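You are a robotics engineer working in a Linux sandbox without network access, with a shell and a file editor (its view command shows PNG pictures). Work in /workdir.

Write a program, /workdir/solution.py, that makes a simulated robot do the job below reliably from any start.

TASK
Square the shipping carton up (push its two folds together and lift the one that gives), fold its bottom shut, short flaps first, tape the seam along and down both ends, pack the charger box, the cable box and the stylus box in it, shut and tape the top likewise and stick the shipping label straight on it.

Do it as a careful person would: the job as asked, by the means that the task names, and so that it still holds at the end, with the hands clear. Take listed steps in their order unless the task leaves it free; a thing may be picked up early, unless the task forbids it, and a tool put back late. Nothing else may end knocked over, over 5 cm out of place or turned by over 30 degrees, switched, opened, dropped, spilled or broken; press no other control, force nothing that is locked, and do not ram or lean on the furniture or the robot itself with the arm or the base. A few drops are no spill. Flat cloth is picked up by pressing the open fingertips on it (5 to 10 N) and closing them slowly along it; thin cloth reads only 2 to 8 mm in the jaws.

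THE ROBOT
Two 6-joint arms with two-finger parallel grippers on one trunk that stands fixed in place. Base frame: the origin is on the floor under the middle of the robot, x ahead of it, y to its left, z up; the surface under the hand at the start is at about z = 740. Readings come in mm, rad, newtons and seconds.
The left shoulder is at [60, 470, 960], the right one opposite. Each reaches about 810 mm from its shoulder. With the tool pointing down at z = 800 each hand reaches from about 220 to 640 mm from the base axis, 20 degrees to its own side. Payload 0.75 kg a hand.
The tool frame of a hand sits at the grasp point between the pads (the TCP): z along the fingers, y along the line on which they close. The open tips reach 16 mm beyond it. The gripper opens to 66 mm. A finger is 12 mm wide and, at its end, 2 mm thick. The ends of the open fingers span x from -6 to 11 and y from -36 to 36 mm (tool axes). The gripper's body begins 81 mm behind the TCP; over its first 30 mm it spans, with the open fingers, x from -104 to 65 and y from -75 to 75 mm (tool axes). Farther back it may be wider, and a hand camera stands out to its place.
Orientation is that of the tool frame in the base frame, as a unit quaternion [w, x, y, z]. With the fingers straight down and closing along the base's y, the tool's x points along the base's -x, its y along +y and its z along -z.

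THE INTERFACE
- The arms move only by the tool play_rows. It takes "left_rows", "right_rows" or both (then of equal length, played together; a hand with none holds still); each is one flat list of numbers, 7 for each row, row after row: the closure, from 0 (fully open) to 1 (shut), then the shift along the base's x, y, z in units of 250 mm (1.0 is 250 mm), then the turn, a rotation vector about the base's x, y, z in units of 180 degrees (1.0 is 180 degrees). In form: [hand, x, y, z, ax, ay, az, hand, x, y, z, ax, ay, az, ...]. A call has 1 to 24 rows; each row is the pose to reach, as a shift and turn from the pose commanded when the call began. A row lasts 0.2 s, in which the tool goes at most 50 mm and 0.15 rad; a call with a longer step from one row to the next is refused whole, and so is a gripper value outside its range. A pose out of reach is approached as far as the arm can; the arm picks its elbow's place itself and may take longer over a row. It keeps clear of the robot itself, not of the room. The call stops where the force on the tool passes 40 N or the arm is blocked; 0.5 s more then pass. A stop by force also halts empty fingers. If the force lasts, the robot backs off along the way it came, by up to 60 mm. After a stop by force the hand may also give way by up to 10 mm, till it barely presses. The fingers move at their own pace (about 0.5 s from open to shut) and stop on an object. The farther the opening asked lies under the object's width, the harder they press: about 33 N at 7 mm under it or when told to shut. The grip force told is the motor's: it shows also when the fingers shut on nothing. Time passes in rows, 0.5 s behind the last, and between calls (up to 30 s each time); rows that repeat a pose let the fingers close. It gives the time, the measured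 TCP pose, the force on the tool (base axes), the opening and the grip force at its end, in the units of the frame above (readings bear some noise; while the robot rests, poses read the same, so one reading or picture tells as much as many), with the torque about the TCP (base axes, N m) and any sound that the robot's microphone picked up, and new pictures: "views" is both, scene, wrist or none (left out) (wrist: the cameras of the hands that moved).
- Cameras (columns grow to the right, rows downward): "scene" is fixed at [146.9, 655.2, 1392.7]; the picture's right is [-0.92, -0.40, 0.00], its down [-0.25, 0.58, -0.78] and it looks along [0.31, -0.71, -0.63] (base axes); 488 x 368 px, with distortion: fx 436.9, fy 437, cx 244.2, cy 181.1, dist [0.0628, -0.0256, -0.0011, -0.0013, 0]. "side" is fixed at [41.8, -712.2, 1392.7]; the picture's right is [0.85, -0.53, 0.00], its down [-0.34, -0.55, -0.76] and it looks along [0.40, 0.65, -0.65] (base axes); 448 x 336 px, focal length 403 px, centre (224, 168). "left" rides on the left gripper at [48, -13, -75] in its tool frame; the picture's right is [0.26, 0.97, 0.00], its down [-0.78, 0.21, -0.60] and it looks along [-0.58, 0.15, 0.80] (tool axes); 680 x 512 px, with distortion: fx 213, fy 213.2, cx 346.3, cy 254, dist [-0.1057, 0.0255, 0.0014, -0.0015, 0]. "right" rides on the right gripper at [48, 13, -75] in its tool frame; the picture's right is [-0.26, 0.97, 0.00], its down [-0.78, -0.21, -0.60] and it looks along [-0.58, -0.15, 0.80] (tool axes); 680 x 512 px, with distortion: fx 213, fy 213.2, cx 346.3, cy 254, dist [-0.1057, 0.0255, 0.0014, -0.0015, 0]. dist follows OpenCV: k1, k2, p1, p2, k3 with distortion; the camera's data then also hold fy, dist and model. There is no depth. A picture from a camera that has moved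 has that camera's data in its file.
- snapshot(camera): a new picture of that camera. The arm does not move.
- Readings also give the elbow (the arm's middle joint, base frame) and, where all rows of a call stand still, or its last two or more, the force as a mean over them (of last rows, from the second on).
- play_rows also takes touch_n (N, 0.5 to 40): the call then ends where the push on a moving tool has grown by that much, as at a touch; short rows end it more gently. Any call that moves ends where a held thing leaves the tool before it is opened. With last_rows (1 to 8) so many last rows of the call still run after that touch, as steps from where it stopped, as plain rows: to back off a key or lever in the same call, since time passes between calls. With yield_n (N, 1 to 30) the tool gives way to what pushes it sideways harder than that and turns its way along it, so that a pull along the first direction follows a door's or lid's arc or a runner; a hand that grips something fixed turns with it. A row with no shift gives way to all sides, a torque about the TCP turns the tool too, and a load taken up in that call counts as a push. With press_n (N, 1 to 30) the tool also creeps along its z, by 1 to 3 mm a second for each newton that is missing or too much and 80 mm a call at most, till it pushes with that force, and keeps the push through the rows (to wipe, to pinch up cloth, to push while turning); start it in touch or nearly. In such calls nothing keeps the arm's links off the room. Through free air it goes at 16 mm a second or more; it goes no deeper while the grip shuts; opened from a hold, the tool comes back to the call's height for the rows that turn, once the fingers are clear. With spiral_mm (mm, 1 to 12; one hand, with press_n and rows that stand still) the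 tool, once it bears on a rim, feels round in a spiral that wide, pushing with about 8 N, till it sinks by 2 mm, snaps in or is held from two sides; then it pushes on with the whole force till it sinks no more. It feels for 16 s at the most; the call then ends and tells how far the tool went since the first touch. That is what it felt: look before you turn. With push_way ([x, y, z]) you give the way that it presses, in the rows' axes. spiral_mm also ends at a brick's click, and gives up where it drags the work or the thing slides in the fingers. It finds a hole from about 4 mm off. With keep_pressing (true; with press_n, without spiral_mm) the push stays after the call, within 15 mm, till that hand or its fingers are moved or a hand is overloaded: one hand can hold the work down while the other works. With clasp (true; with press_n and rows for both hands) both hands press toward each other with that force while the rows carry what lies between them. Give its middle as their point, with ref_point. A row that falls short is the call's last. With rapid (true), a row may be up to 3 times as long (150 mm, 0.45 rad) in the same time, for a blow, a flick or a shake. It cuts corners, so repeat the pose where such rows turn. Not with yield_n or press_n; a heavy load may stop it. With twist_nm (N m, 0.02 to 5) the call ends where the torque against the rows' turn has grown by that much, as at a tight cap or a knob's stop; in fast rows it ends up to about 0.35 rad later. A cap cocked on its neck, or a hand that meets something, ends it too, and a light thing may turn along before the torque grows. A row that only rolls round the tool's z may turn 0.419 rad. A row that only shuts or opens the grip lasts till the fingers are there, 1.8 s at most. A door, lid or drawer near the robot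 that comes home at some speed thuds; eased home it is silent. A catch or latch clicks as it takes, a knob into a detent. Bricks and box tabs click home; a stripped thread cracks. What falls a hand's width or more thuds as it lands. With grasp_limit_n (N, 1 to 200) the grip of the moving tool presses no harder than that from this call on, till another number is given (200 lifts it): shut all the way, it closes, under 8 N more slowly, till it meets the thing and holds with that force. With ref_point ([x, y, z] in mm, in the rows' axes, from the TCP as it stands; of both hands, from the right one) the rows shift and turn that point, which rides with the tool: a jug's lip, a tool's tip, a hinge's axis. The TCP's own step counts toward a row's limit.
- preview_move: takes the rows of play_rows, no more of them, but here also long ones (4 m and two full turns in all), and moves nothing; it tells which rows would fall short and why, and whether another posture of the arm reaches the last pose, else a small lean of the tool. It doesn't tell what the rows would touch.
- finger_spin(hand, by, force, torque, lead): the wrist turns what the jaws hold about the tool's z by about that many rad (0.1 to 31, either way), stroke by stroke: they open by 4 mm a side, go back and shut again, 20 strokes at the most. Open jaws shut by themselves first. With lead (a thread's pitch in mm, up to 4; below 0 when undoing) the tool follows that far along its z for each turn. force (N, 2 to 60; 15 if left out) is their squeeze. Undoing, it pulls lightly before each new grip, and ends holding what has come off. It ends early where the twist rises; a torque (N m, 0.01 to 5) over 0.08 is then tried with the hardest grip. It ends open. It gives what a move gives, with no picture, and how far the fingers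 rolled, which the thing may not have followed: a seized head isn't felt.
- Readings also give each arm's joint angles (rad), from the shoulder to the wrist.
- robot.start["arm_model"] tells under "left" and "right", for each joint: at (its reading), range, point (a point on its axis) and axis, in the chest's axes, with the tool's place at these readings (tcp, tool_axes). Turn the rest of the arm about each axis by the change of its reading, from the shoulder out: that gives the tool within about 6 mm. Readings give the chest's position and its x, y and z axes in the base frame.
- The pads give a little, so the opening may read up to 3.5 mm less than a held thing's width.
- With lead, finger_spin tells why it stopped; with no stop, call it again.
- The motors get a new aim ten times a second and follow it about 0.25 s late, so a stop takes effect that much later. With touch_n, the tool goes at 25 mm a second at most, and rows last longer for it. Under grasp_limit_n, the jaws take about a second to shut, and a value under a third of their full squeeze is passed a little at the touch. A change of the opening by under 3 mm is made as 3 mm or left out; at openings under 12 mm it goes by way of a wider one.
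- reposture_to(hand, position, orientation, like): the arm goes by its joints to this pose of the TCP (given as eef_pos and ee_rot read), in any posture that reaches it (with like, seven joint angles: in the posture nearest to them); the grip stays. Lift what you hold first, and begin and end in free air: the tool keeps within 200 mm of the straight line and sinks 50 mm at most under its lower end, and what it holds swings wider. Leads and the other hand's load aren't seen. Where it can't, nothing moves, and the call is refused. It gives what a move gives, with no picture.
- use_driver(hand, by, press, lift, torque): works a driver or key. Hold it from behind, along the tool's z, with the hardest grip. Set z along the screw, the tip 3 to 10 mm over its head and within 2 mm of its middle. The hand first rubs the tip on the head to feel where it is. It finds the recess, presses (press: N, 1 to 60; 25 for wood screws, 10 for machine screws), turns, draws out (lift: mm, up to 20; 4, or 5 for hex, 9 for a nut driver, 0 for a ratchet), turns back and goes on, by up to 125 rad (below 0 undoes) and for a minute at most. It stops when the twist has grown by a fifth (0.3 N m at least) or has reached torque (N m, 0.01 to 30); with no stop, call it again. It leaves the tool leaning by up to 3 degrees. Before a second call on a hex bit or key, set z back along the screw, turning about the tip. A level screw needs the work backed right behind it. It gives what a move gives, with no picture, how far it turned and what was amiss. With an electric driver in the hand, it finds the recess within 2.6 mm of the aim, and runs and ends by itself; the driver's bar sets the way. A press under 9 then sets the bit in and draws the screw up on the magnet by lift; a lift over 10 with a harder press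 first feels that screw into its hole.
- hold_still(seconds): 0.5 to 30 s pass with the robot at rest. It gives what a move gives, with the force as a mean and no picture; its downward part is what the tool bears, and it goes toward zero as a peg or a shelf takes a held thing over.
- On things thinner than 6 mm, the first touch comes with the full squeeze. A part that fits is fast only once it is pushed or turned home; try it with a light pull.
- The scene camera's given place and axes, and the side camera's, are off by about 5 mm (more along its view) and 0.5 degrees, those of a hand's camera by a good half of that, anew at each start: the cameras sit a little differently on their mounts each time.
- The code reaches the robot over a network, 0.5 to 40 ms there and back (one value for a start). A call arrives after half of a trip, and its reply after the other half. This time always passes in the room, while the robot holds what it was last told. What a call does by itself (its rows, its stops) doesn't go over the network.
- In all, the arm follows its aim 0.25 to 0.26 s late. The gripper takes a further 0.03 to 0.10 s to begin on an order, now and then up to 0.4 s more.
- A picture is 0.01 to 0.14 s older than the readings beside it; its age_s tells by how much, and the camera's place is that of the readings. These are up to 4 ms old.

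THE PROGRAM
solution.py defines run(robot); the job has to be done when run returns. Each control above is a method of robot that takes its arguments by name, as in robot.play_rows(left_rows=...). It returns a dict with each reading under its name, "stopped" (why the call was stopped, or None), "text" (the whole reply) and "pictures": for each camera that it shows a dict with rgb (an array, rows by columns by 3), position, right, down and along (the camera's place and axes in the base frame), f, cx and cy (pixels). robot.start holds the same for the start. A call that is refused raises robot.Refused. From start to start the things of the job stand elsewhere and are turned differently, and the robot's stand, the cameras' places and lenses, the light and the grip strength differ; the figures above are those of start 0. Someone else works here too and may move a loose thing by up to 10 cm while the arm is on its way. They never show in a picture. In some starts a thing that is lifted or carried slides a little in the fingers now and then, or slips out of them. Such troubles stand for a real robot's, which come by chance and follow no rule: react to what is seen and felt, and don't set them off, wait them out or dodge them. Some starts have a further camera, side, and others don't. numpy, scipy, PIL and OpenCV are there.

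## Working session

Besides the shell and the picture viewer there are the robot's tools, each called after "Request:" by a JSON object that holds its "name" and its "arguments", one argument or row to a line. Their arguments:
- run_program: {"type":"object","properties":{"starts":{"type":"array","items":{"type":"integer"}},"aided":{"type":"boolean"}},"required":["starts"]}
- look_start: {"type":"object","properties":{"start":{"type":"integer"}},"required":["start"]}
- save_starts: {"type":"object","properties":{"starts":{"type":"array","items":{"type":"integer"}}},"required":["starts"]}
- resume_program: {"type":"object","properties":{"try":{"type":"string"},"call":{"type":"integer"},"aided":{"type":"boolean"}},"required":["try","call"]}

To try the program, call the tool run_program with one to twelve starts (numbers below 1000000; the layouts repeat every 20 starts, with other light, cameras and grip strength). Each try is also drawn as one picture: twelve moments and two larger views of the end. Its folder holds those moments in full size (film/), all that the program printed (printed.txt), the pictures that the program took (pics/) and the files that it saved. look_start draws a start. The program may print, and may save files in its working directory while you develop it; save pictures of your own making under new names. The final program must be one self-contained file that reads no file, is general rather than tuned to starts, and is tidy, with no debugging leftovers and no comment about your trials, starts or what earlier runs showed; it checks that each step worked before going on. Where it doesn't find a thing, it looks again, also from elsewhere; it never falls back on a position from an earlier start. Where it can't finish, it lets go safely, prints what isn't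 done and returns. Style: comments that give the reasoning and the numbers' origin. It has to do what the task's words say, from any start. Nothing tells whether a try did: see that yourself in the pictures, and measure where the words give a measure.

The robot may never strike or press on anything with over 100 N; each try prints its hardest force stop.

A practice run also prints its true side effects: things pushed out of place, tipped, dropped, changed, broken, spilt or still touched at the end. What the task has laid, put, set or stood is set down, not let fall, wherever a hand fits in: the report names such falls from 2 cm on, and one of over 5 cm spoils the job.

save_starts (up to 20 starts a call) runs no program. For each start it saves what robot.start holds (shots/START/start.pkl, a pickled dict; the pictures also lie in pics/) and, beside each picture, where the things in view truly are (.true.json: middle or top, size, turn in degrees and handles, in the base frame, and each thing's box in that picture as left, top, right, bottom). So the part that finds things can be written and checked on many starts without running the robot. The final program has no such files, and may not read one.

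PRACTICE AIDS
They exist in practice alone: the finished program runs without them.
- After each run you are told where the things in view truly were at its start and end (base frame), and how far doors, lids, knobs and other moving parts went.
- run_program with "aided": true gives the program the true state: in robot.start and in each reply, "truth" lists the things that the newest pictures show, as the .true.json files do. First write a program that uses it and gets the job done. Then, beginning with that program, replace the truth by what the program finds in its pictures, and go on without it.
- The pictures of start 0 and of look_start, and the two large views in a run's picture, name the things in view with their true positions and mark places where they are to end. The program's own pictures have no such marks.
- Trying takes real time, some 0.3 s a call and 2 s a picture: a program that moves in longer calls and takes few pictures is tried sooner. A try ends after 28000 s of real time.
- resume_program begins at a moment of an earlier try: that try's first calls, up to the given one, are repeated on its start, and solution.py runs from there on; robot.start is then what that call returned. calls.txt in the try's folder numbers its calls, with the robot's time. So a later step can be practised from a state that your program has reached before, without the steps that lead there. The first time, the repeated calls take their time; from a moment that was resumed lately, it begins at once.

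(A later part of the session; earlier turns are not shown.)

```bash
cd /workdir && cat src/70_form.py
```

```text
# --------------------------------------------------------- squaring the carton

def lying(flat):
    """The squared carton's frame where the flat one lay: its front wall stays on the table."""
    return flat @ shift(0, 75, WIDE / 2 + BOARD) @ turn(EY, -90)


def pin_runs(flat):
    """The left hand's shut tips come down beside the left fold and slide into its notch."""
    return [[flat @ tipped(p, -90, dip, roll) for p in ((0, 195, 80), (0, 191, 0.5), (0, 185, 0.5))]
            for dip in (45, 48) for roll in (90, -90)]


def scoop(flat, side, angle, inward=0.0, up=0.0):
    """The right hand's lower fingertip in the right fold's notch, the right wall raised by this angle."""
    a, radius = np.radians(angle), np.interp(angle, (70, 90), (150, 146))
    tip = (0, -36 - radius * np.cos(a) + inward, 3.7 + radius * np.sin(a) + up)
    return flat @ tipped(tip, 90, np.interp(angle, (0, 90, 135), (62, 39.5, 66.5)), 90 * side, (4, -33 * side, 16))


def scoop_runs(flat, start=2):
    return [[scoop(flat, side, start, -14, 70)] + [scoop(flat, side, angle) for angle in np.linspace(start, 134, 6)]
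            for side in (1, -1)]


def lift_runs(frame, site, skew=0.0):
    """The right hand pinches the lying carton's upper bottom flap and stands the carton on its top flaps."""
    end, flap = moved(site, (RIM[FAR] + FLAP) * EZ), Carton(frame, skew).flap(FAR)
    way = [blend(frame, end, s) for s in np.linspace(0, 1, 10)]
    for step, a in zip(way, np.linspace(0, np.pi / 2, 10)):
        step[2, 3] = TABLE + (RIM[FAR] + FLAP) * np.sin(a) + (WIDE / 2 + 1) * np.cos(a)
    holds = [flap @ shift(0, 0, 58) @ turn(EY, dip) @ turn(EX, aside) @ aim((0, 0, 0), -EZ, s * EX) @ pose(-vec(*CONTACT))
             for dip in (0, 8, 16) for aside in (10, 30) for s in (1, -1)]
    runs = [[hold @ shift(0, 0, -45)] + [step @ inv(frame) @ hold for step in way] for hold in holds]
    return [run + [moved(run[-1], 35 * EZ)] for run in runs]


def zones(flat, site):
    """The parts of the table that the squaring and the later work need."""
    return [block(flat, (290, 400, 100)), block(flat, (190, 640, 100)), block(site, (270, 480, 100))]


def drag(job, goal):
    """Slide the flat carton with both fingertips of the right hand pressed on it."""
    rig, flat = job.rig, job.flat
    holds = [aim((0, y, 10), turn(EX, lean)[:3, :3] @ -EZ, s * EX) @ shift(0, 0, -16)
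             for y in (-30, -60) for lean in (0, 20) for s in (1, -1)]
    rig.grip({"right": 66})
    hold = holds[rig.approach("right", [[moved(flat @ h, 60 * EZ), flat @ h, goal @ h] for h in holds], ("carton", "table"))]
    rig.move({"right": [moved(flat @ hold, 10 * EZ), moved(flat @ hold, -5 * EZ)]}, 60)
    rig.line({"right": moved(goal @ hold, -5 * EZ)}, 60)
    rig.move({"right": moved(rig.arms["right"].goal, 70 * EZ)})
    job.lay_flat(goal)


def open_up(job, start):
    """Push the folds together and lift the right one, from the angle at which the right wall stands. The creases
    spring back by about 45 degrees, so the wall is taken on to 134 degrees, which is as far as it goes."""
    rig, flat, (left, right) = job.rig, job.flat, job.rig.arms.values()

    def pin(inward, up=-6):
        return flat @ shift(0, -inward, up) @ inv(flat) @ touching

    def tip():
        return at(inv(flat) @ right.tool, (4, -33 * side, 16))

    def apart():
        return np.linalg.norm((at(inv(flat) @ left.tool, (4, 0, 16)) - tip())[1:])

    def gives(height):
        """The fold's edge is 7 mm high, and only a push near its hinge starts the walls apart."""
        rig.move({"left": [pin(1)] * 2, "right": [scoop(flat, side, 2, -9, 5), scoop(flat, side, 2, -4)]}, 50)
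        rig.settle("right")
        up = 0
        for _ in range(10):
            rig.move({"right": scoop(flat, side, 2, 1, up)}, blocked=True)
            if abs(height - tip()[2]) < 0.5:
                break
            up += height - tip()[2]
        # 20 and 9 mm of overlap make about 19 N.
        rig.move({"left": pin(9), "right": scoop(flat, side, 2, 20, up)}, 40, blocked=True)
        before = apart(); print('   pushed', tip(), 'up %.1f apart %.1f' % (up, before))
        if before < 360:
            return False
        rising = [scoop(flat, side, angle, inward) for angle, inward in ((5, 20), (10, 19), (16, 16), (23, 13))]
        free = rig.line({"right": rising}, 40); print('   lifted', tip(), 'apart %.1f' % apart()); st('23')
        # At 23 degrees the folds are 7 mm nearer; a carton that only rose as a plank keeps its length.
        if free and 3.5 < before - apart() < 14:
            return True
        rig.move({"left": [pin(1)] * 2, "right": [scoop(flat, side, 10, 4), scoop(flat, side, 2, -3)]}, 40)
        return False

    rig.grip({"left": 0, "right": 66}, grasp_limit_n=FIRM)
    runs = pin_runs(flat)
    above, beside, touching = runs[rig.approach("left", runs, ("carton", "flaps", "table"))]
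    rig.move({"left": [beside, pin(-6)]})
    side = (1, -1)[rig.approach("right", scoop_runs(flat, start), ("carton", "flaps", "table", "arm"), -3)]
    if start > 12:
        rig.move({"left": pin(3), "right": scoop(flat, side, start, -10)})
        rig.settle("right")
        rig.move({"right": scoop(flat, side, start, 8)}, 40)
    elif not any(gives(height) for height in (9.3, 10.6, 8.0)):
        raise Failed("the fold does not give")
    angles = np.linspace(max(start + 5, 30), 90, 7)
    rig.move({"left": [pin(3)] * 7, "right": [scoop(flat, side, angle, 7) for angle in angles]}, 50); st('90')
    rig.move({"left": [pin(-15, 3), pin(-30, 20), pin(-150, 130)]})
    rig.move({"right": [scoop(flat, side, angle, 5) for angle in (100, 110, 120, 128, 134)]}, 50, rest=20); st('134')
    rig.move({"right": [scoop(flat, side, angle, 5) for angle in range(130, 79, -10)] + [scoop(flat, side, 75, -50, 30)]}, 70)
    job.set_carton(Carton(lying(flat), -8))


def stand_up(job):
    rig = job.rig
    runs = lift_runs(job.carton.frame, job.site, job.carton.skew)
    rig.grip({"right": 24})
    run = runs[rig.approach("right", runs, ("carton", "flaps"))]
    rig.move({"right": run[1]})
    rig.settle("right")
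    rig.grip({"right": 0})
    rig.move({"right": run[2:-1]})
    rig.grip({"right": 24})
    rig.move({"right": run[-1]})
    job.set_carton(Carton(moved(job.site, (RIM[FAR] + FLAP) * EZ), job.carton.skew))


# ------------------------------------------------------------------ the flaps

def pushers(carton, side, angles):
    """Runs in which shut fingertips follow a flap through these angles, on the face that they push."""
    inward = angles[-1] > angles[0]
    headings, dips = {LEFT: ((-105, -90, -75), (35, 45, 55)), RIGHT: ((90, 75), (45, 55)),
                      NEAR: ((-70, -55) if inward else (-95, -80), (35, 45)),
                      FAR: ((100, 115, 135) if inward else (85, 70), (45, 55, 65))}[side]
    # The long flaps are pushed toward their left ends, where the left hand reaches.
    along = (0 if side % 2 else 45 if inward else 25) * carton.frame[:3, 1]
    face = (BOARD / 2 + 2, 0, 52) if inward else (-BOARD / 2 - 2, 0, 60)
    runs = [[tipped(at(carton.flap(side, angle=a), face) + along, yaw_of(carton.frame) + heading, dip, roll, (2, 0, 14))
             for a in angles] for heading, dip, roll in itertools.product(headings, dips, (0, 90, -90, 180))]
    return [[moved(run[0], 45 * EZ)] + run for run in runs]


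def push_flaps(job, sides, angle, rest, dwell=0):
    """Two opposite flaps at once, so that the light carton stays put. They come to rest at about rest degrees."""
    rig, carton = job.rig, job.carton
    now = carton.flaps[UPPER_FLAPS, list(sides)]
    angles = np.linspace(now.min() - 20 if angle > 0 else now.max() + 20, angle, 14)
    rig.grip({"left": 0, "right": 0})
    job.set_carton(carton, sides)
    runs = {}
    for hand, side in zip(HANDS, sides):
        options = pushers(carton, side, angles)
        runs[hand] = options[rig.approach(hand, options, ("carton", "worked flaps", "arm"), -8)]
    rig.move({hand: run[1] for hand, run in runs.items()})
    rig.move({hand: run[2:] for hand, run in runs.items()}, 70, rest=5 * dwell)
    back = int(np.argmin(np.abs(angles - (rest - 25 * np.sign(angle))))) + 1
    rig.move({hand: run[:back - 1:-1] + [moved(run[back], 60 * EZ)] for hand, run in runs.items()}, 90)
    carton.flaps[UPPER_FLAPS, list(sides)] = rest
    job.set_carton(carton)


def crease(job, side, opening):
    """Pinch a short flap against its wall from above. Card keeps some 60 % of a fold, and a short flap that
    stands up jams the long ones, so it has to go to about 150 degrees once."""
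    rig, carton = job.rig, job.carton
    rim = carton.wall(side) @ shift(4, 0, RIM[side])

    def pinch(width, depth, lean, s):
        return rim @ shift(0, 0, -depth) @ turn(EY, -lean) @ aim((0, 0, 0), -EZ, s * EX) @ shift(-2, -s * width / 2, -14)

    ways = list(itertools.product((0, 10), (1, -1)))
    rig.grip({"right": 50})
    way = ways[rig.approach("right", [[pinch(50, -70, *w), pinch(50, 40, *w), pinch(opening, 40, *w)] for w in ways],
                            ("carton", "flaps"))]
    rig.move({"right": pinch(50, 40, *way)})
    # The outer finger stays at the wall: the hand shifts by turns with the jaws.
    for width in np.linspace(50, opening, 4)[1:]:
        rig.grip({"right": width})
        rig.move({"right": pinch(width, 40, *way)})
    rig.robot.hold_still(seconds=12)
    rig.move({"right": pinch(36, 40, *way)})
    rig.grip({"right": 36})
    rig.move({"right": [pinch(36, 10, *way), pinch(36, -70, *way)]})
    carton.flaps[UPPER_FLAPS, side] = 90
    job.set_carton(carton)


def fold_shut(job):
    """Short flaps first, then the long ones, which stay half shut."""
    rig, opening = job.rig, {LEFT: 28, RIGHT: 28}
    for _ in range(10):
        sight_carton(job)
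        flaps = job.carton.flaps[UPPER_FLAPS]
        side = min((LEFT, RIGHT), key=lambda k: flaps[k])
        if min(flaps[NEAR], flaps[FAR]) > 40:
            return
        if flaps[side] < 35:
            push_flaps(job, (LEFT, RIGHT), 108, 53, dwell=2)
            park(rig, "left")
        elif flaps[side] < 85:
            crease(job, side, opening[side])
            opening[side] = max(opening[side] - 7, 13)
        else:
            push_flaps(job, (NEAR, FAR), 100, 53, dwell=4)
    raise Failed("the flaps are not folded in")


def splay(job):
    """Bend the long flaps outward, since the hand's body is as wide as the carton."""
    for angle in (-60, -75, -90, None):
        sight_carton(job)
        if job.carton.flaps[UPPER_FLAPS, [NEAR, FAR]].max() < -20:
            return
        if angle:
            push_flaps(job, (NEAR, FAR), angle, 0.58 * (angle + 11), dwell=2)
    raise Failed("the long flaps do not stay open")


# ------------------------------------------------------------ turning it over

def clasp_runs(hand, frames, squeeze, turned):
    """A hand's tips on its end wall through these frames: the left one is a pivot, the right two turn it."""
    reach, runs = LONG / 2 + BOARD - squeeze, []
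    ways = itertools.product((20, 30, 40), (0, 180)) if hand == "left" else itertools.product((15, 25), (0, 180))
    for dip, roll in ways:
        if hand == "left":
            runs.append([pose(at(f, (0, reach, CLASP_HEIGHT))) @ tipped((0, 0, 0), yaw_of(frames[0]) - 90, dip, roll)
                         for f in frames])
        else:
            runs.append([f @ tipped((0, -reach, CLASP_HEIGHT), 90, dip * np.cos(np.radians(a)), roll)
                         for f, a in zip(frames, turned)])
    return runs


CLASP_HEIGHT = -15      # from the wall's middle: the hands stay clear of the table before and after the turn


def turn_over(job):
    rig, start = job.rig, job.carton.frame
    end = moved(job.site, (RIM[FAR] + BOARD / 2) * EZ)
    ways = []
    for sense in (1, -1):
        turned = np.r_[0, np.linspace(0, 180, 13), 180]
        frames = [blend(start, end, s) for s in turned / 180]
        for frame in frames[1:-1]:
            frame[2, 3] = TABLE + 165
        ways.append(([f @ turn(EY, sense * a) for f, a in zip(frames, turned)], turned))
    rig.grip({"left": 0, "right": 66})
    runs, chosen = {}, {}
    for hand in ("right", "left"):
        options = [(way, k, [apart[0]] + near + [apart[-1]]) for way in ways for k, (apart, near) in
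                   enumerate(zip(clasp_runs(hand, way[0], -40, way[1]), clasp_runs(hand, way[0], 0, way[1])))]
        way, chosen[hand], runs[hand] = options[rig.approach(hand, [o[2] for o in options], ("carton", "flaps"))]
        ways = [way]
    frames, turned = ways[0]
    rig.move({hand: runs[hand][1] for hand in HANDS}, 60)
    squeezed = {hand: clasp_runs(hand, frames, 11, turned)[chosen[hand]] for hand in HANDS}
    rig.move({hand: run[0] for hand, run in squeezed.items()}, 40)
    for a,b in ((1,2),(2,6),(6,10),(10,14),(14,15)):
        rig.move({hand: run[a:b] for hand, run in squeezed.items()}, 120); watch(job,'flip')
    rig.move({hand: runs[hand][-1] for hand in HANDS}, 60)
    carton = Carton(end, -job.carton.skew)
    carton.flaps[LOWER_FLAPS] = 90
    job.upright = True
    job.set_carton(carton)
```

```bash
cd /workdir && cat src/80_tape.py src/85_label.py src/90_run.py
```

```text
# ----------------------------------------------------------------- the taping
# The gun's frame, as it lies: origin in the middle of its outline, x toward the roller, z up.

ROLLER, BLADE, HANDLE = vec(143, -47, 0), vec(132, -22, 0), vec(-73, -17.5, 0)
GUN_BALLS = np.array([(38, 10, 0, 60), (143, -47, -12, 14), (143, -47, 12, 14), (100, -20, 0, 30),
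                      (-140, -17, 0, 20), (-110, -17, 0, 20), (-80, -17, 0, 20)], float)
TOP, END = RIM[FAR] + BOARD / 2, LONG / 2 + BOARD
# The gun can turn about the line between the fingertips. The arm reaches the whole track with the gun
# upright and the fingers leaning 40 degrees from it.
LEAN = 45


def raised(gun, elevation, lean):
    """The tool at the handle of a gun that is raised about its roller's end."""
    grip = at(turn(EY, elevation, (150, 0, -29)), HANDLE)
    return gun @ tipped(grip, 0, 90 - lean, 0, CONTACT)


def lean_of(hold):
    return np.degrees(np.arctan2(hold[0, 0], hold[2, 0]))


def set_hold(job, hold):
    job.hold = hold
    job.rig.arms["right"].load = np.c_[at(hold, GUN_BALLS[:, :3]), GUN_BALLS[:, 3]]


def take_gun(job):
    """Grip the handle from above and raise the gun till it hangs, then let its weight turn it in the fingers."""
    rig, arm = job.rig, job.rig.arms["right"]
    rig.grip({"right": 50}, grasp_limit_n=FIRM)
    for _ in range(3):
        before = job.gun
        rig.approach("right", [[moved(raised(before, 0, 0), 90 * EZ), raised(before, 0, 0), raised(before, 80, 0)]],
                     ("gun", "table"), -5)
        sight_gun(job)
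        if gap(before, job.gun)[0] < 20:
            break
    rig.move({"right": [moved(raised(job.gun, 0, 0), z * EZ) for z in (90, 35)]})
    rig.settle("right")
    rig.move({"right": raised(job.gun, 0, 0)}, 60)
    rig.settle("right")
    rig.grip({"right": 0})
    del rig.things["gun"]
    rig.move({"right": [raised(job.gun, e, 0) for e in range(10, 81, 10)] + [moved(raised(job.gun, 80, 0), 60 * EZ)]})
    set_hold(job, inv(raised(np.eye(4), 60, 0)) @ turn(EY, 60, (150, 0, -29)))
    hang(job)


def hang(job):
    """Tip the hand till the gun has slipped round to its working lean; friction holds it some 30 degrees off plumb."""
    rig = job.rig
    spot = vec(job.site[0, 3] + 10, -500, TABLE + 320)
    tilt = LEAN + 22
    for _ in range(5):
        rig.move({"right": [tipped(spot, 0, 90 - t, 0, CONTACT) for t in (LEAN, tilt, LEAN)]})
        sight_hold(job)
        lack = LEAN - lean_of(job.hold)
        if lack < 4:
            return
        tilt += min(lack, 15)
    raise Failed("the tape gun does not hang right")


def return_gun(job):
    rig = job.rig
    steps = [(70, 60), (60, 54), (45, 42), (30, 28), (15, 12), (5, 3), (0, 0)]
    run = [moved(raised(job.gun, *steps[0]), 50 * EZ)] + [raised(job.gun, *step) for step in steps]
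    rig.move({"right": [tipped((job.site[0, 3] + 10, -500, TABLE + 330), 0, 90 - LEAN, 0, CONTACT), run[0]]})
    rig.settle("right")
    rig.move({"right": run[1:]}, 70)
    rig.grip({"right": 50})
    rig.arms["right"].load = np.zeros((0, 4))
    rig.move({"right": moved(run[-1], 90 * EZ)})
    job.put_gun(job.gun)


def track(job, y, z, tilt, point=ROLLER):
    """The tool pose that has the roller's axle over the seam at y, z above the top; the tape trails to the left.
    At tilt 0 the gun is upright; more leans its handle to the right."""
    return (job.carton.frame @ shift(0, y, TOP + z) @ turn(EX, tilt) @ pose(rot=np.column_stack([-EZ, EY, EX]))
            @ pose(-point) @ inv(job.hold))


def roller_at(job):
    return at(inv(job.carton.frame) @ job.rig.arms["right"].tool @ job.hold, ROLLER) - TOP * EZ


def roll(job, steps, speed=45):
    """Go through (y, z, tilt) steps; True if tape was heard coming off the roll."""
    job.rig.move({"right": [track(job, *step) for step in steps]}, speed)
    watch_gun(job, steps[-1])
    return "rip" in (job.rig.reply.get("heard") or "")


def steer(job, y, z, tilt):
    """Bring the roller, free of the carton, to a place: the gun has play in the fingers and the tape pulls.
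    Gives what has to be added to the command."""
    extra = np.zeros(3)
    for _ in range(4):
        job.rig.move({"right": moved(track(job, y, z, tilt), job.carton.frame[:3, :3] @ extra)}, 80)
        sight_hold(job)
        watch_gun(job, ('steer', y, z, tilt))
        lack = vec(0, y, z) - roller_at(job)
        if np.abs(lack).max() < 4:
            break
        extra += job.carton.frame[:3, :3].T @ (job.rig.arms["right"].goal[:3, 3] - job.rig.arms["right"].tool[:3, 3]) - extra
    return extra


def hold_flaps(job):
    """The left hand's open fingertips press both long flaps shut, near the left end."""
    rig = job.rig
    runs = [[job.carton.frame @ tipped((0, 70, TOP + z), -90, dip, roll_) for z in (75, 0)]
            for dip in (40, 45) for roll_ in (0, 180)]
    rig.grip({"left": 66})
    shut = runs[rig.approach("left", runs, ("carton", "flaps"))][1]
    # The wrist is soft: 22 mm of overlap make about 10 N.
    rig.move({"left": moved(shut, -22 * EZ)}, 60)
    job.carton.flaps[UPPER_FLAPS, [NEAR, FAR]] = 90
    job.set_carton(job.carton)


def hold_corner(job):
    """The left hand's shut tips press on the top beside the track, against the gun's push on the end walls."""
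    rig = job.rig
    runs = [[job.carton.frame @ tipped((-58, 75, TOP + z), heading, dip, roll_) for z in (50, 0)]
            for heading in (-40, -50) for dip in (35, 45) for roll_ in (0, 90, -90, 180)]
    rig.grip({"left": 0})
    rig.move({"left": moved(runs[rig.approach("left", runs, ("carton", "flaps"), -5)][1], -25 * EZ)}, 60)


def let_go(job):
    job.rig.move({"left": moved(job.rig.arms["left"].goal, 90 * EZ)})


def cut(job):
    for tilt in (60, 45, 30, 15):
        job.rig.move({"right": track(job, -END + 12, -45, tilt, BLADE)}, 60); watch_gun(job, ('cut', tilt))
        if "snap" in (job.rig.reply.get("heard") or ""):
            break
    roll(job, [(-END - 60, -55, 30), (-END - 110, -40, 30)])
    roll(job, [(-END - 110, 60, 20)], 100)


def down_right_end(job):
    roll(job, [(-END - 12, 10, 30), (-END - 36, 6, 40), (-END - 36, -10, 78)], 60)
    _, dy, dz = steer(job, -END - 21, -8, 78)
    roll(job, [(-END + 2 + dy, -8 + dz, 78)])
    roll(job, [(-END + 2 + dy, -60 + dz, 78)])
    cut(job)


def tape(job):
    """A first strip from the middle frees the left hand; the second runs from end wall to end wall."""
    rig = job.rig
    park(rig, "left")
    take_gun(job)
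    sight_carton(job)
    hold_flaps(job)
    roll(job, [(-END - 60, 90, 25), (0, 45, 25)], 120)
    steer(job, 0, 30, 25)
    roll(job, [(0, -4, 25)])
    roll(job, [(-END + 4, -4, 25)])
    down_right_end(job)
    let_go(job)
    sight_carton(job)
    park(rig, "left")
    roll(job, [(0, 60, 0), (END + 45, 35, 0)], 120)
    steer(job, END + 40, -55, 0)
    hold_corner(job)
    for y in range(int(END) - 5, 60, -14):
        if roll(job, [(y, -55, 0)]):
            break
    roll(job, [(y - 8, -55, 0)])
    roll(job, [(y - 8, -8, 0)])
    roll(job, [(END + 16, 5, 0), (END + 16, 22, 0), (END - 8, 22, 10)])
    steer(job, END - 6, 20, 15)
    roll(job, [(END - 12, -4, 20)])
    roll(job, [(0, -4, 25), (-END + 4, -4, 25)])
    down_right_end(job)
    let_go(job)
    park(rig, "left")
    return_gun(job)


# ------------------------------------------------------------------ the label
# Its frame: origin in its middle, x along its length from the end that overhangs the feeder.

LABEL = (114.0, 76.0)


def stick_label(job):
    """Pinch the overhanging end, draw the label off, and lay it along the near flap, the drooping end first."""
    rig, arm = job.rig, job.rig.arms["left"]
    park(rig, "right")
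    sight_carton(job)
    sight_label(job)
    ways = list(itertools.product((20, 10), (90, -90), (0, -20, -40)))
    pinched = -LABEL[0] / 2 + 15

    def at_feeder(x, z, dip, roll_, heading):
        return job.label @ tipped((x, 0, z), heading, dip, roll_, (2, 0, 14))

    rig.grip({"left": 20}, grasp_limit_n=FIRM)
    way = ways[rig.approach("left", [[at_feeder(x, z, *w) for x, z in ((-110, 0), (pinched, 0), (-140, 40))] for w in ways],
                            ("label",))]
    rig.move({"left": at_feeder(pinched, 0, *way)}, 40)
    rig.settle("left")
    rig.grip({"left": 0})
    rig.move({"left": [at_feeder(-142, 30, *way), at_feeder(-142, 130, *way)]}, 60)
    del rig.things["label"]

    def over_top(y, z, steeper):
        return job.carton.frame @ shift(-38, y, TOP + z) @ turn(EZ, -90) @ turn(EY, steeper + 20 - way[0]) \
            @ tipped((0, 0, 0), way[2], way[0], way[1], (2, 0, 14))

    # Hanging, the far end is 75 mm ahead of the fingers and 60 mm below; lying, it is 99 mm ahead.
    rig.move({"left": over_top(20, 100, 0)})
    rig.move({"left": over_top(20, 75, 0)}, 40)
    rig.settle("left")
    for step in ((22, 55, 0), (30, 40, 0), (38, 25, 2), (42, 14, 6)):
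        rig.move({"left": over_top(*step)}, 40); watch_label(job, step)
    rig.grip({"left": 8})
    rig.move({"left": [over_top(100, 14, 6), over_top(120, 70, 6)]}, 30); watch_label(job, 'off')
    runs = [[job.carton.frame @ tipped((-38, y, TOP + z), -90, 40, roll_) for y in (-40, 0, 40) for z in (25, 0, 25)]
            for roll_ in (0, 180)]
    rig.grip({"left": 44})
    run = runs[rig.approach("left", runs, ("carton", "flaps"))]
    rig.move({"left": [moved(tool, -14 * EZ * (k % 3 == 1)) for k, tool in enumerate(run)]}, 60); watch_label(job, 'pressed')


# -------------------------------------------------------------- the whole job

BOXES = {"stylus box": (160, 32, 22), "cable box": (96, 45, 24), "charger box": (80, 52, 36)}   # in packing order


class Box:
    def __init__(self, name):
        self.name, self.size, self.frame = name, BOXES[name], None

    def balls(self):
        length, width, _ = self.size
        return np.c_[at(self.frame, np.outer(np.linspace(width - length, length - width, 5) / 2, EX)), np.full(5, width / 2)]


class Job:
    """What is known of the things on the table; it keeps the arms' obstacles in step."""

    def __init__(self, rig):
        self.rig = rig
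        self.boxes = {name: Box(name) for name in BOXES}
        self.upright = False

    def put(self, box, frame):
        box.frame = frame
        self.rig.things[box.name] = [block(frame, box.size)]

    def put_gun(self, frame):
        self.gun = frame
        self.rig.things["gun"] = [block(frame, (110, 110, 58), (38, 10, 0)), block(frame, (130, 55, 58), (90, -32, 0)),
                                  block(frame, (200, 24, 34), (-53, -17.5, 0))]

    def put_label(self, frame):
        self.label = frame
        self.rig.things["label"] = [block(frame, LABEL + (2,))]
        self.rig.things["feeder"] = [block(frame, (118, 120, 75), (26, 0, -37.5))]

    def put_leaflet(self, frame):
        self.rig.things["leaflet"] = [block(frame @ shift(0, s * 48, 133) @ turn(EX, s * 20), (420, 4, 282)) for s in (-1, 1)]

    def lay_flat(self, frame):
        self.flat = frame
        self.rig.things["carton"] = [block(frame, (254, 370, 24))]

    def set_carton(self, carton, worked=()):
        self.carton = carton
        blocks = carton.blocks()
        self.rig.things["carton"] = blocks[:4] + blocks[8:]
        self.rig.things["flaps"] = [blocks[4 + k] for k in range(4) if k not in worked]
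        self.rig.things["worked flaps"] = [blocks[4 + k] for k in worked]

    def holds(self, box):
        return self.upright and np.all(np.abs(at(inv(self.carton.frame), box.frame[:3, 3])) < (WIDE / 2, LONG / 2, TOP))


def squaring_room(job, flat):
    """The least gap that the hands and the carton have while it is squared here and stood up at the site."""
    rig, skip = job.rig, ("carton", "table", "arm", *BOXES)
    corners = [(x, y, 10) for x in (-117, 0, 117) for y in (-175, -60, 60, 175)] + [
        (x, y, z) for x in (-117, 117) for y in (-35, 100, 185, 280) for z in (60, 110, 150)]
    room = clearance(np.c_[at(flat, corners), np.full(len(corners), 10)], rig.blocks(skip))
    if min(at(flat, corners[:12])[:, 0]) < job.front - 20:
        return -np.inf
    for hand, runs, opening in (("left", pin_runs, 0), ("right", scoop_runs, 66),
                                ("right", lambda f: lift_runs(lying(f), job.site), 24)):
        room = min(room, rig.best(hand, runs(flat), skip, opening)[2]) if room > 0 else room
    return room


def plan(job):
    """Choose the site, where the carton stands for all later work, and the place where it is squared."""
    job.site = flat_pose(max(350, job.front + 110), -212, 10)
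    places = [job.flat] + sorted((flat_pose(x, y, yaw) for x in range(330, 500, 20) for y in range(-330, -150, 20)
                                  for yaw in (-10, 0, 10)), key=lambda f: np.dot(gap(f, job.flat), (1, 150)))
    for need in (12, 3):
        for place in places:
            if squaring_room(job, place) > need:
                return place
    raise Failed("no room to square the carton")


def make_room(job):
    place = plan(job)
    print('site', job.site[:2, 3], 'flat', job.flat[:2, 3], yaw_of(job.flat), 'place', place[:2, 3], yaw_of(place))
    clear_away(job, zones(place, job.site) + zones(job.flat, job.site)[:1])
    for _ in range(4):
        sight_flat(job)
        if squaring_room(job, job.flat) > 2:
            return clear_away(job, zones(job.flat, job.site))
        park(job.rig, "left")
        drag(job, place)
    raise Failed("the flat carton did not come to its place")


def square(job):
    open_up(job, 2)
    sight_carton(job)


def finish(job):
    for hand in HANDS:
        park(job.rig, hand)


STEPS = [("finding the things", survey), ("making room", make_room), ("squaring the carton", square), ("standing it up", stand_up),
         ("folding the bottom shut", fold_shut), ("taping the bottom", tape), ("turning it over", turn_over),
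         ("opening the top", splay), ("packing", pack), ("folding the top shut", fold_shut), ("taping the top", tape),
         ("labelling", stick_label), ("clearing the hands", finish)]
```

```bash
cd /workdir && cat exp/aid.py exp/h.py exp/go.py
```

```text
FRONT={0:235,1:195,2:195,3:235,4:185,5:235,6:280,7:175,8:150,9:175,10:235,11:160,12:245,13:240,14:180,15:225,16:260,17:280,18:275,19:205}
def truth_of(job,n): return job.rig.robot.truth[n]
def survey(job):
    g=job.rig
    g.things['unknown']=[block(shift(400,0,TABLE),(1000,2000,180)),block(shift(780,-200,TABLE),(500,1200,540))]
    flat,views=calibrate(g); job.lay_flat(flat); del g.things['unknown']
    T=g.robot.truth
    for b in job.boxes.values(): job.put(b,tpose(b.name))
    job.put_gun(tpose('red tape gun')@shift(0,2,0)); job.put_label(tpose('shipping label')@turn(EZ,90))
    F=tpose('leaflet'); F[2,3]=TABLE; job.put_leaflet(F)
    job.front=min(at(F,(0,0,0))[0]-536,min(b.balls()[:,0].min()-15 for b in job.boxes.values())); job.left_edge=300
    print('flat',flat[:2,3],yaw_of(flat),'front',job.front,'gun',job.gun[:2,3],yaw_of(job.gun),'label',job.label[:2,3],yaw_of(job.label),'leaflet',F[:2,3],yaw_of(F))
def sight_box(job,hand,box):
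    look(job.rig,hand); t=truth_of(job,box.name)
    if t['n']!=job.rig.robot.n: print('   box not seen'); return False
    F=tpose(box.name); job.put(box,min((F,F@turn(EZ,180)),key=lambda f:gap(f,box.frame)[1])); return True
def sight_held_box(job,hand,box,grasp):
    look(job.rig,hand); t=truth_of(job,box.name); a=job.rig.arms[hand]
    d=at(inv(a.tool@inv(grasp)),t['centre']); print('   held',box.name,d.round(),'tilt',t['tilt'],'w',a.width)
    return shift(*-d)@grasp if np.abs(d).max()<25 else None
def find_box(job,box):
    for h in HANDS: park(job.rig,h); look(job.rig,h)
    snap(); print('   find',truth_of(job,box.name)); job.put(box,tpose(box.name))
def sight_flat(job):
    snap(); F=flat_now()@shift(0,1,0); print('   flat off',at(inv(job.flat),F[:3,3]).round(),round(yaw_of(F)-yaw_of(job.flat))); job.lay_flat(F)
def sight_carton(job):
    snap(); job.set_carton(cs(job.carton,'sight',job.upright))
def sight_gun(job):
    look(job.rig,'right'); job.put_gun(tpose('red tape gun')@shift(0,2,0))
def sight_hold(job):
    look(job.rig,'right'); set_hold(job,inv(job.rig.arms['right'].tool)@true_gun())
    if job.rig.arms['right'].goal[1,3]<-470 and job.rig.arms['right'].goal[2,3]>1040: print('   lean %.0f'%lean_of(job.hold),at(job.hold,HANDLE).round())
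def sight_label(job):
    look(job.rig,'left'); job.put_label(tpose('shipping label')@turn(EZ,90))
def watch(job,tag):
    c=job.carton; t=job.rig.robot.truth; st(tag)
def watch_gun(job,tag): ts(job.carton,str(tuple(x if isinstance(x,str) else int(x) for x in tag)),job.upright)
def watch_label(job,tag):
    g=job.rig; t=g.robot.truth['shipping label']; a=g.arms['left']; c=true_carton(job.carton,True)
    print('#%d'%g.robot.n,tag,'e',offset(a.goal,a.tool)[:3].round(),'label',(at(inv(c.frame),t['centre'])-(0,0,TOP)).round(),'yaw',t['yaw']-round(yaw_of(c.frame)),'tilt',t['tilt'],np.array(t['foot_top_z'])-845,c.frame[:2,3].round())

import pickle,sys,json,time
np.set_printoptions(precision=1,suppress=True,linewidth=200)
class Rec:
    def __init__(s,robot): s.robot=robot; s.start=robot.start; s.log=[]; s.n=0; s.truth={}; s.upd(robot.start); s.Refused=robot.Refused
    def upd(s,r):
        for t in r.get('truth') or []: s.truth[t['name']]=dict(t,n=s.n)
    def __getattr__(s,k):
        def f(**a):
            r=getattr(s.robot,k)(**a); s.n+=1; s.upd(r); d=dict(r); d['n']=s.n; d['call']=k
            if RIG: d['err']={h:RIG[0].arms[h].error.copy() for h in HANDS}
            s.log.append(d)
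            if r.get('stopped'): print('  #%d STOP'%s.n,r['stopped'])
            for l in r['text'].split('\n'):
                if ('reach' in l or not l.startswith(('t:','heard','left','right','chest','truth','stopped','stops so far'))) and l.strip() and k!='snapshot': print('  #%d'%s.n,l[:200])
            return r
        return f
RIG=[]
def DOWN(*p): return aim(p,-EZ,EY)
def st(tag=''):
    g=RIG[0]; T=g.robot.truth; o='#%d %s'%(g.robot.n,tag)
    for h in HANDS:
        a=g.arms[h]; e=offset(a.goal,a.tool); o+=f" {h[0]}{a.tool[:3,3].round().astype(int)} e{e[:3].round().astype(int)} F{a.force.round().astype(int)} w{a.width:.0f}"
    c=T.get('shipping carton'); P='shipping carton '
    w=lambda n: '%d'%T[P+n]['now']+('' if T[P+n]['n']==g.robot.n else '?') if P+n in T else '-'
    if c: o+=f" C {np.array(c['centre']).astype(int)} y{c['yaw']:.0f} t{c['tilt']}{'' if c['n']==g.robot.n else '?'} wall {w('left wall')},{w('right wall')}"+''.join(' '+e[0]+':'+','.join(w(s+' '+e+' flap') for s in('left','right','front','back')) for e in('bottom','top'))
    print(o)
def snap(*cams):
    for c in cams or ('scene',): RIG[0].robot.snapshot(camera=c)
def save(**k):
    g=RIG[0]; pickle.dump(dict(k,arms={h:dict(vars(g.arms[h])) for h in HANDS},things=g.things,n=g.robot.n+BASE[0],truth=g.robot.truth),open('state_%d.pkl'%(g.robot.n+BASE[0]),'wb')); print('saved at',g.robot.n+BASE[0])
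BASE=[0]
def run(robot):
    R=Rec(robot); g=Rig(R); RIG.append(g); so=sys.stdout; sys.stdout=open('out.txt','w'); S={}
    if STATE:
        S=pickle.loads(STATE); g.things=S['things']; BASE[0]=S['n']
        for k,t in S['truth'].items(): R.truth.setdefault(k,dict(t,n=-1))
        for h in HANDS: vars(g.arms[h]).update(S['arms'][h])
    try: main(g,S)
    except Exception:
        import traceback; traceback.print_exc(file=sys.stdout); print('EXC',file=so)
    finally: sys.stdout.close(); sys.stdout=so; pickle.dump(R.log,open('log.pkl','wb'))
def tpose(name):
    t=RIG[0].robot.truth[name]; return flat_pose(t['centre'][0],t['centre'][1],t['yaw'],t['centre'][2])
def direction(heading,dip): return (turn(EZ,heading)@turn(EY,dip))[:3,0]
def sr(tag=''):
    g=RIG[0]; a=g.arms['right']; e=offset(a.goal,a.tool); print(f"#{g.robot.n} {tag} r{a.tool[:3,3].round().astype(int)} e{e[:3].round().astype(int)} {np.degrees(e[3:]).round()} F{a.force.round().astype(int)} w{a.width:.1f}")
def flat_now():
    return tpose('shipping carton')@turn(EZ,90)@shift(0,-75,-2)
NAMES={NEAR:'front',FAR:'back',LEFT:'left',RIGHT:'right'}
def true_carton(guess,flipped=False):
    "fit the carton to the truth of the newest reply"
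    R=RIG[0].robot; T={k[16:]:t for k,t in R.truth.items() if k.startswith('shipping carton') and t['n']==R.n}
    names={NEAR:'back',FAR:'front',LEFT:'left',RIGHT:'right'} if flipped else NAMES; ends=('top','bottom') if flipped else('bottom','top')
    c=Carton(guess.frame,guess.skew); c.flaps=guess.flaps.copy(); pts=[]
    for k,n in names.items():
        w='' if n=='front' else n+' wall'
        if w in T:
            pts.append((k,None,T[w]['centre']))
            if w: c.skew=(90-T[w]['now'] if n=='back' else T[w]['now']-90)
        for e in(0,1):
            f='%s %s flap'%(n,ends[e])
            if f in T: c.flaps[e,k]=T[f]['now']; pts.append((k,e,T[f]['centre']))
    def res(d):
        c.frame=nudged(guess.frame,d)
        return np.concatenate([(c.wall(k) if e is None else c.flap(k,e)@shift(0,0,38))[:3,3]-p for k,e,p in pts]+[d[3:]*3])
    fit=optimize.least_squares(res,np.zeros(6)); r=res(fit.x); c.misfit=np.abs(r).max()
    return c
def cs(c,tag='',flipped=False):
    g=RIG[0]; c=true_carton(c,flipped); o='#%d %s'%(g.robot.n,tag)
    for h in HANDS:
        a=g.arms[h]; e=offset(a.goal,a.tool); o+=f" {h[0]} e{e[:3].round().astype(int)} F{a.force.round().astype(int)}"
    print(o,'C',c.frame[:3,3].round().astype(int),np.degrees(rotvec(c.frame)).round().astype(int),'skew %.0f'%c.skew,c.flaps.round().astype(int).tolist(),'mf%.0f'%c.misfit); return c
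def true_gun():
    t=RIG[0].robot.truth['red tape gun']; c=np.array(t['centre'],float); h=np.array(t['handles'][0],float); d=unit(c-h)
    z=unit(np.cross(d,RIG[0].arms['right'].tool[:3,1])); x=turn(z,-10.6)[:3,:3]@d; R=np.column_stack([x,np.cross(z,x),z])
    return pose((c+h-R@(-93.5,-17.5,0))/2,R)
def ts(c,tag='',flipped=False):
    g=RIG[0]; heard=g.reply.get('heard'); c=true_carton(c,flipped); G=inv(c.frame)@true_gun(); a=g.arms['right']; e=offset(a.goal,a.tool)
    print('#%d'%g.robot.n,tag,'roller',(at(G,(143,-47,0))-(0,0,52.25)).round(),'phi %.0f lean %.0f'%(np.degrees(np.arctan2(G[1,0],-G[2,0])),np.degrees(np.arcsin(G[0,0]))),'play %.0f'%np.degrees(np.arcsin((inv(a.tool)@true_gun())[1,0])),'e',e[:3].round(),'C',c.frame[:2,3].round(),heard or '')
    return c
def checkpoint(job,k):
    g=job.rig; d={a:b for a,b in vars(job).items() if a not in('rig','boxes','carton')}
    save(step=k,job=d,boxes={n:vars(b) for n,b in job.boxes.items()},carton=vars(job.carton) if hasattr(job,'carton') else None)
def restore(g,S):
    job=Job(g)
    if S:
        vars(job).update(S['job'])
        for n,b in S['boxes'].items(): vars(job.boxes[n]).update(b)
        if S['carton']: job.carton=Carton(None); vars(job.carton).update(S['carton'])
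    return job
def main(g,S):
    job=restore(g,S)
    if S: snap()
    for k in range(S.get('step',0),LAST):
        t=time.process_time(); print('==',k,STEPS[k][0]); STEPS[k][1](job); print('   cpu %.0f'%(time.process_time()-t),end=' '); checkpoint(job,k+1)
    snap()
```

```bash
cd /workdir && ./o; tail -25 runs/051_start13/calls.txt | cut -c1-200; ls runs/051_start13 runs/051_start13/film
```

```text
runs/051_start13
== 2 squaring the carton
   approach left 0 of 4 gap 46 [ 0.9  0.8  1.3 -2.2 -0.6  0.2]
   approach right 0 of 2 gap 13 [-0.2  0.3  2.1  0.6  1.  -0.6]
   pushed [  -3.4 -183.9   10.2] up 11.7 apart 368.2
  #24 STOP stopped in row 4 (left hand): the force on the tool passed its limit at 40 N (the readings are from after the stop); the commanded pose is now the measured one
   lifted [   1.1 -183.1   25.1] apart 368.7
#24 23 l[407 -72 751] e[-1  0  0] F[-1  2  2] w0 r[ 403 -430  795] e[0 0 0] F[-5 -2  3] w66 C [ 404 -192  744] y-91 t1 wall 4,4 b:0,0,0,0 t:0,0,0?,0
   pushed [   4.8 -183.9    9.3] up 0.3 apart 368.9
   lifted [   4.2 -172.2   64.3] apart 361.8
#40 23 l[406 -72 759] e[12  9 13] F[-8 21  3] w0 r[ 406 -421  836] e[  4 -11   2] F[-3 -8 -6] w66 C [ 397 -191  744] y-94 t1 wall 24,24 b:0,0,0,0 t:0,0,0?,0
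#41 90 l[402 -72 757] e[ 8  3 12] F[ 5 -2 -5] w0 r[ 408 -290  931] e[ 6 -2  5] F[ 6 -3 10] w66 C [ 392 -194  745] y-95 t2 wall 94,94 b:0,0?,0,0 t:0,0,0,0
#44 134 l[394  78 890] e[ 0 -1  8] F[ 6 -5 -5] w0 r[ 406 -175  880] e[ 4 -1  3] F[-7 -5  3] w66 C [ 382 -195  742] y-92 t0 wall 135,135 b:0,0,0?,0 t:0,0,0,0
#46 sight l e[0 0 9] F[ 4 -4 -4] r e[ 1 -2  0] F[-1  1 -8] C [ 381 -208  818] [ -1 -90  -1] skew -8 [[0, 0, 0, 0], [0, 0, 0, 0]] mf1
   cpu 0 saved at 148
== 3 standing it up
   approach right 9 of 12 gap 8 [ 1.7  0.2  2.6 -1.5  1.3  1.2]
   cpu 0 saved at 160
== 4 folding the bottom shut
#59 sight l e[ 0  0 12] F[ 3 -2 -2] r e[-4 13  1] F[-8 -4 -8] C [ 340 -190  866] [ 0  0 14] skew -11 [[-1, 0, 0, 0], [1, 0, 0, 0]] mf1
   approach left 1 of 36 gap 21 [ 1.   0.3  1.6 -2.2 -0.6  0.3]
   approach right 11 of 16 gap 11 [-0.  -0.1  2.1  0.8  1.3  1.3]
#76 sight l e[-10   9  12] F[ 8 -4  6] r e[ 0 -1  4] F[ 3  2 -4] C [ 406 -180  866] [ 0  0 83] skew -32 [[-1, 1, -1, 1], [1, 0, -1, 0]] mf4
   approach left 0 of 36 gap -inf None
Traceback (most recent call last):
  File "solution.py", line 1592, in run
    try: main(g,S)
         ~~~~^^^^^
  File "solution.py", line 1649, in main
    t=time.process_time(); print('==',k,STEPS[k][0]); STEPS[k][1](job); print('   cpu %.0f'%(time.process_time()-t),end=' '); checkpoint(job,k+1)
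                                                      ~~~~~~~~~~~^^^^^
  File "solution.py", line 1145, in fold_shut
    push_flaps(job, (LEFT, RIGHT), 108, 53, dwell=2)
    ~~~~~~~~~~^^^^^^^^^^^^^^^^^^^^^^^^^^^^^^^^^^^^^^
  File "solution.py", line 1100, in push_flaps
    runs[hand] = options[rig.approach(hand, options, ("carton", "worked flaps", "arm"), -8)]
                         ~~~~~~~~~~~~^^^^^^^^^^^^^^^^^^^^^^^^^^^^^^^^^^^^^^^^^^^^^^^^^^^^^^
  File "solution.py", line 442, in approach
    raise Failed("the %s hand has no room" % hand)
<run_path>.Failed: the left hand has no room
155 275.3 s play_rows
156 276.3 s play_rows
157 281.7 s play_rows
158 282.8 s play_rows
159 284.6 s play_rows
160 285.6 s play_rows
161 285.6 s snapshot
162 286.6 s play_rows
163 288.8 s play_rows
164 289.5 s play_rows
165 290.3 s play_rows
166 295.9 s play_rows
167 298.4 s play_rows
168 299.1 s play_rows
169 299.9 s play_rows
170 300.6 s play_rows
171 301.8 s play_rows
172 307.0 s play_rows
173 310.1 s play_rows
174 312.3 s play_rows
175 313.6 s reposture_to
176 319.0 s play_rows
177 319.9 s play_rows
178 320.0 s snapshot
179 320.8 s play_rows
runs/051_start13:
calls.txt
film
film.png
log.pkl
out.txt
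pics
printed.txt
solution.py
state_148.pkl
state_160.pkl

runs/051_start13/film:
00_197s.png
01_199s.png
02_210s.png
03_233s.png
04_245s.png
05_261s.png
06_261s.png
07_275s.png
08_286s.png
09_319s.png
10_320s.png
11_321s.png
```

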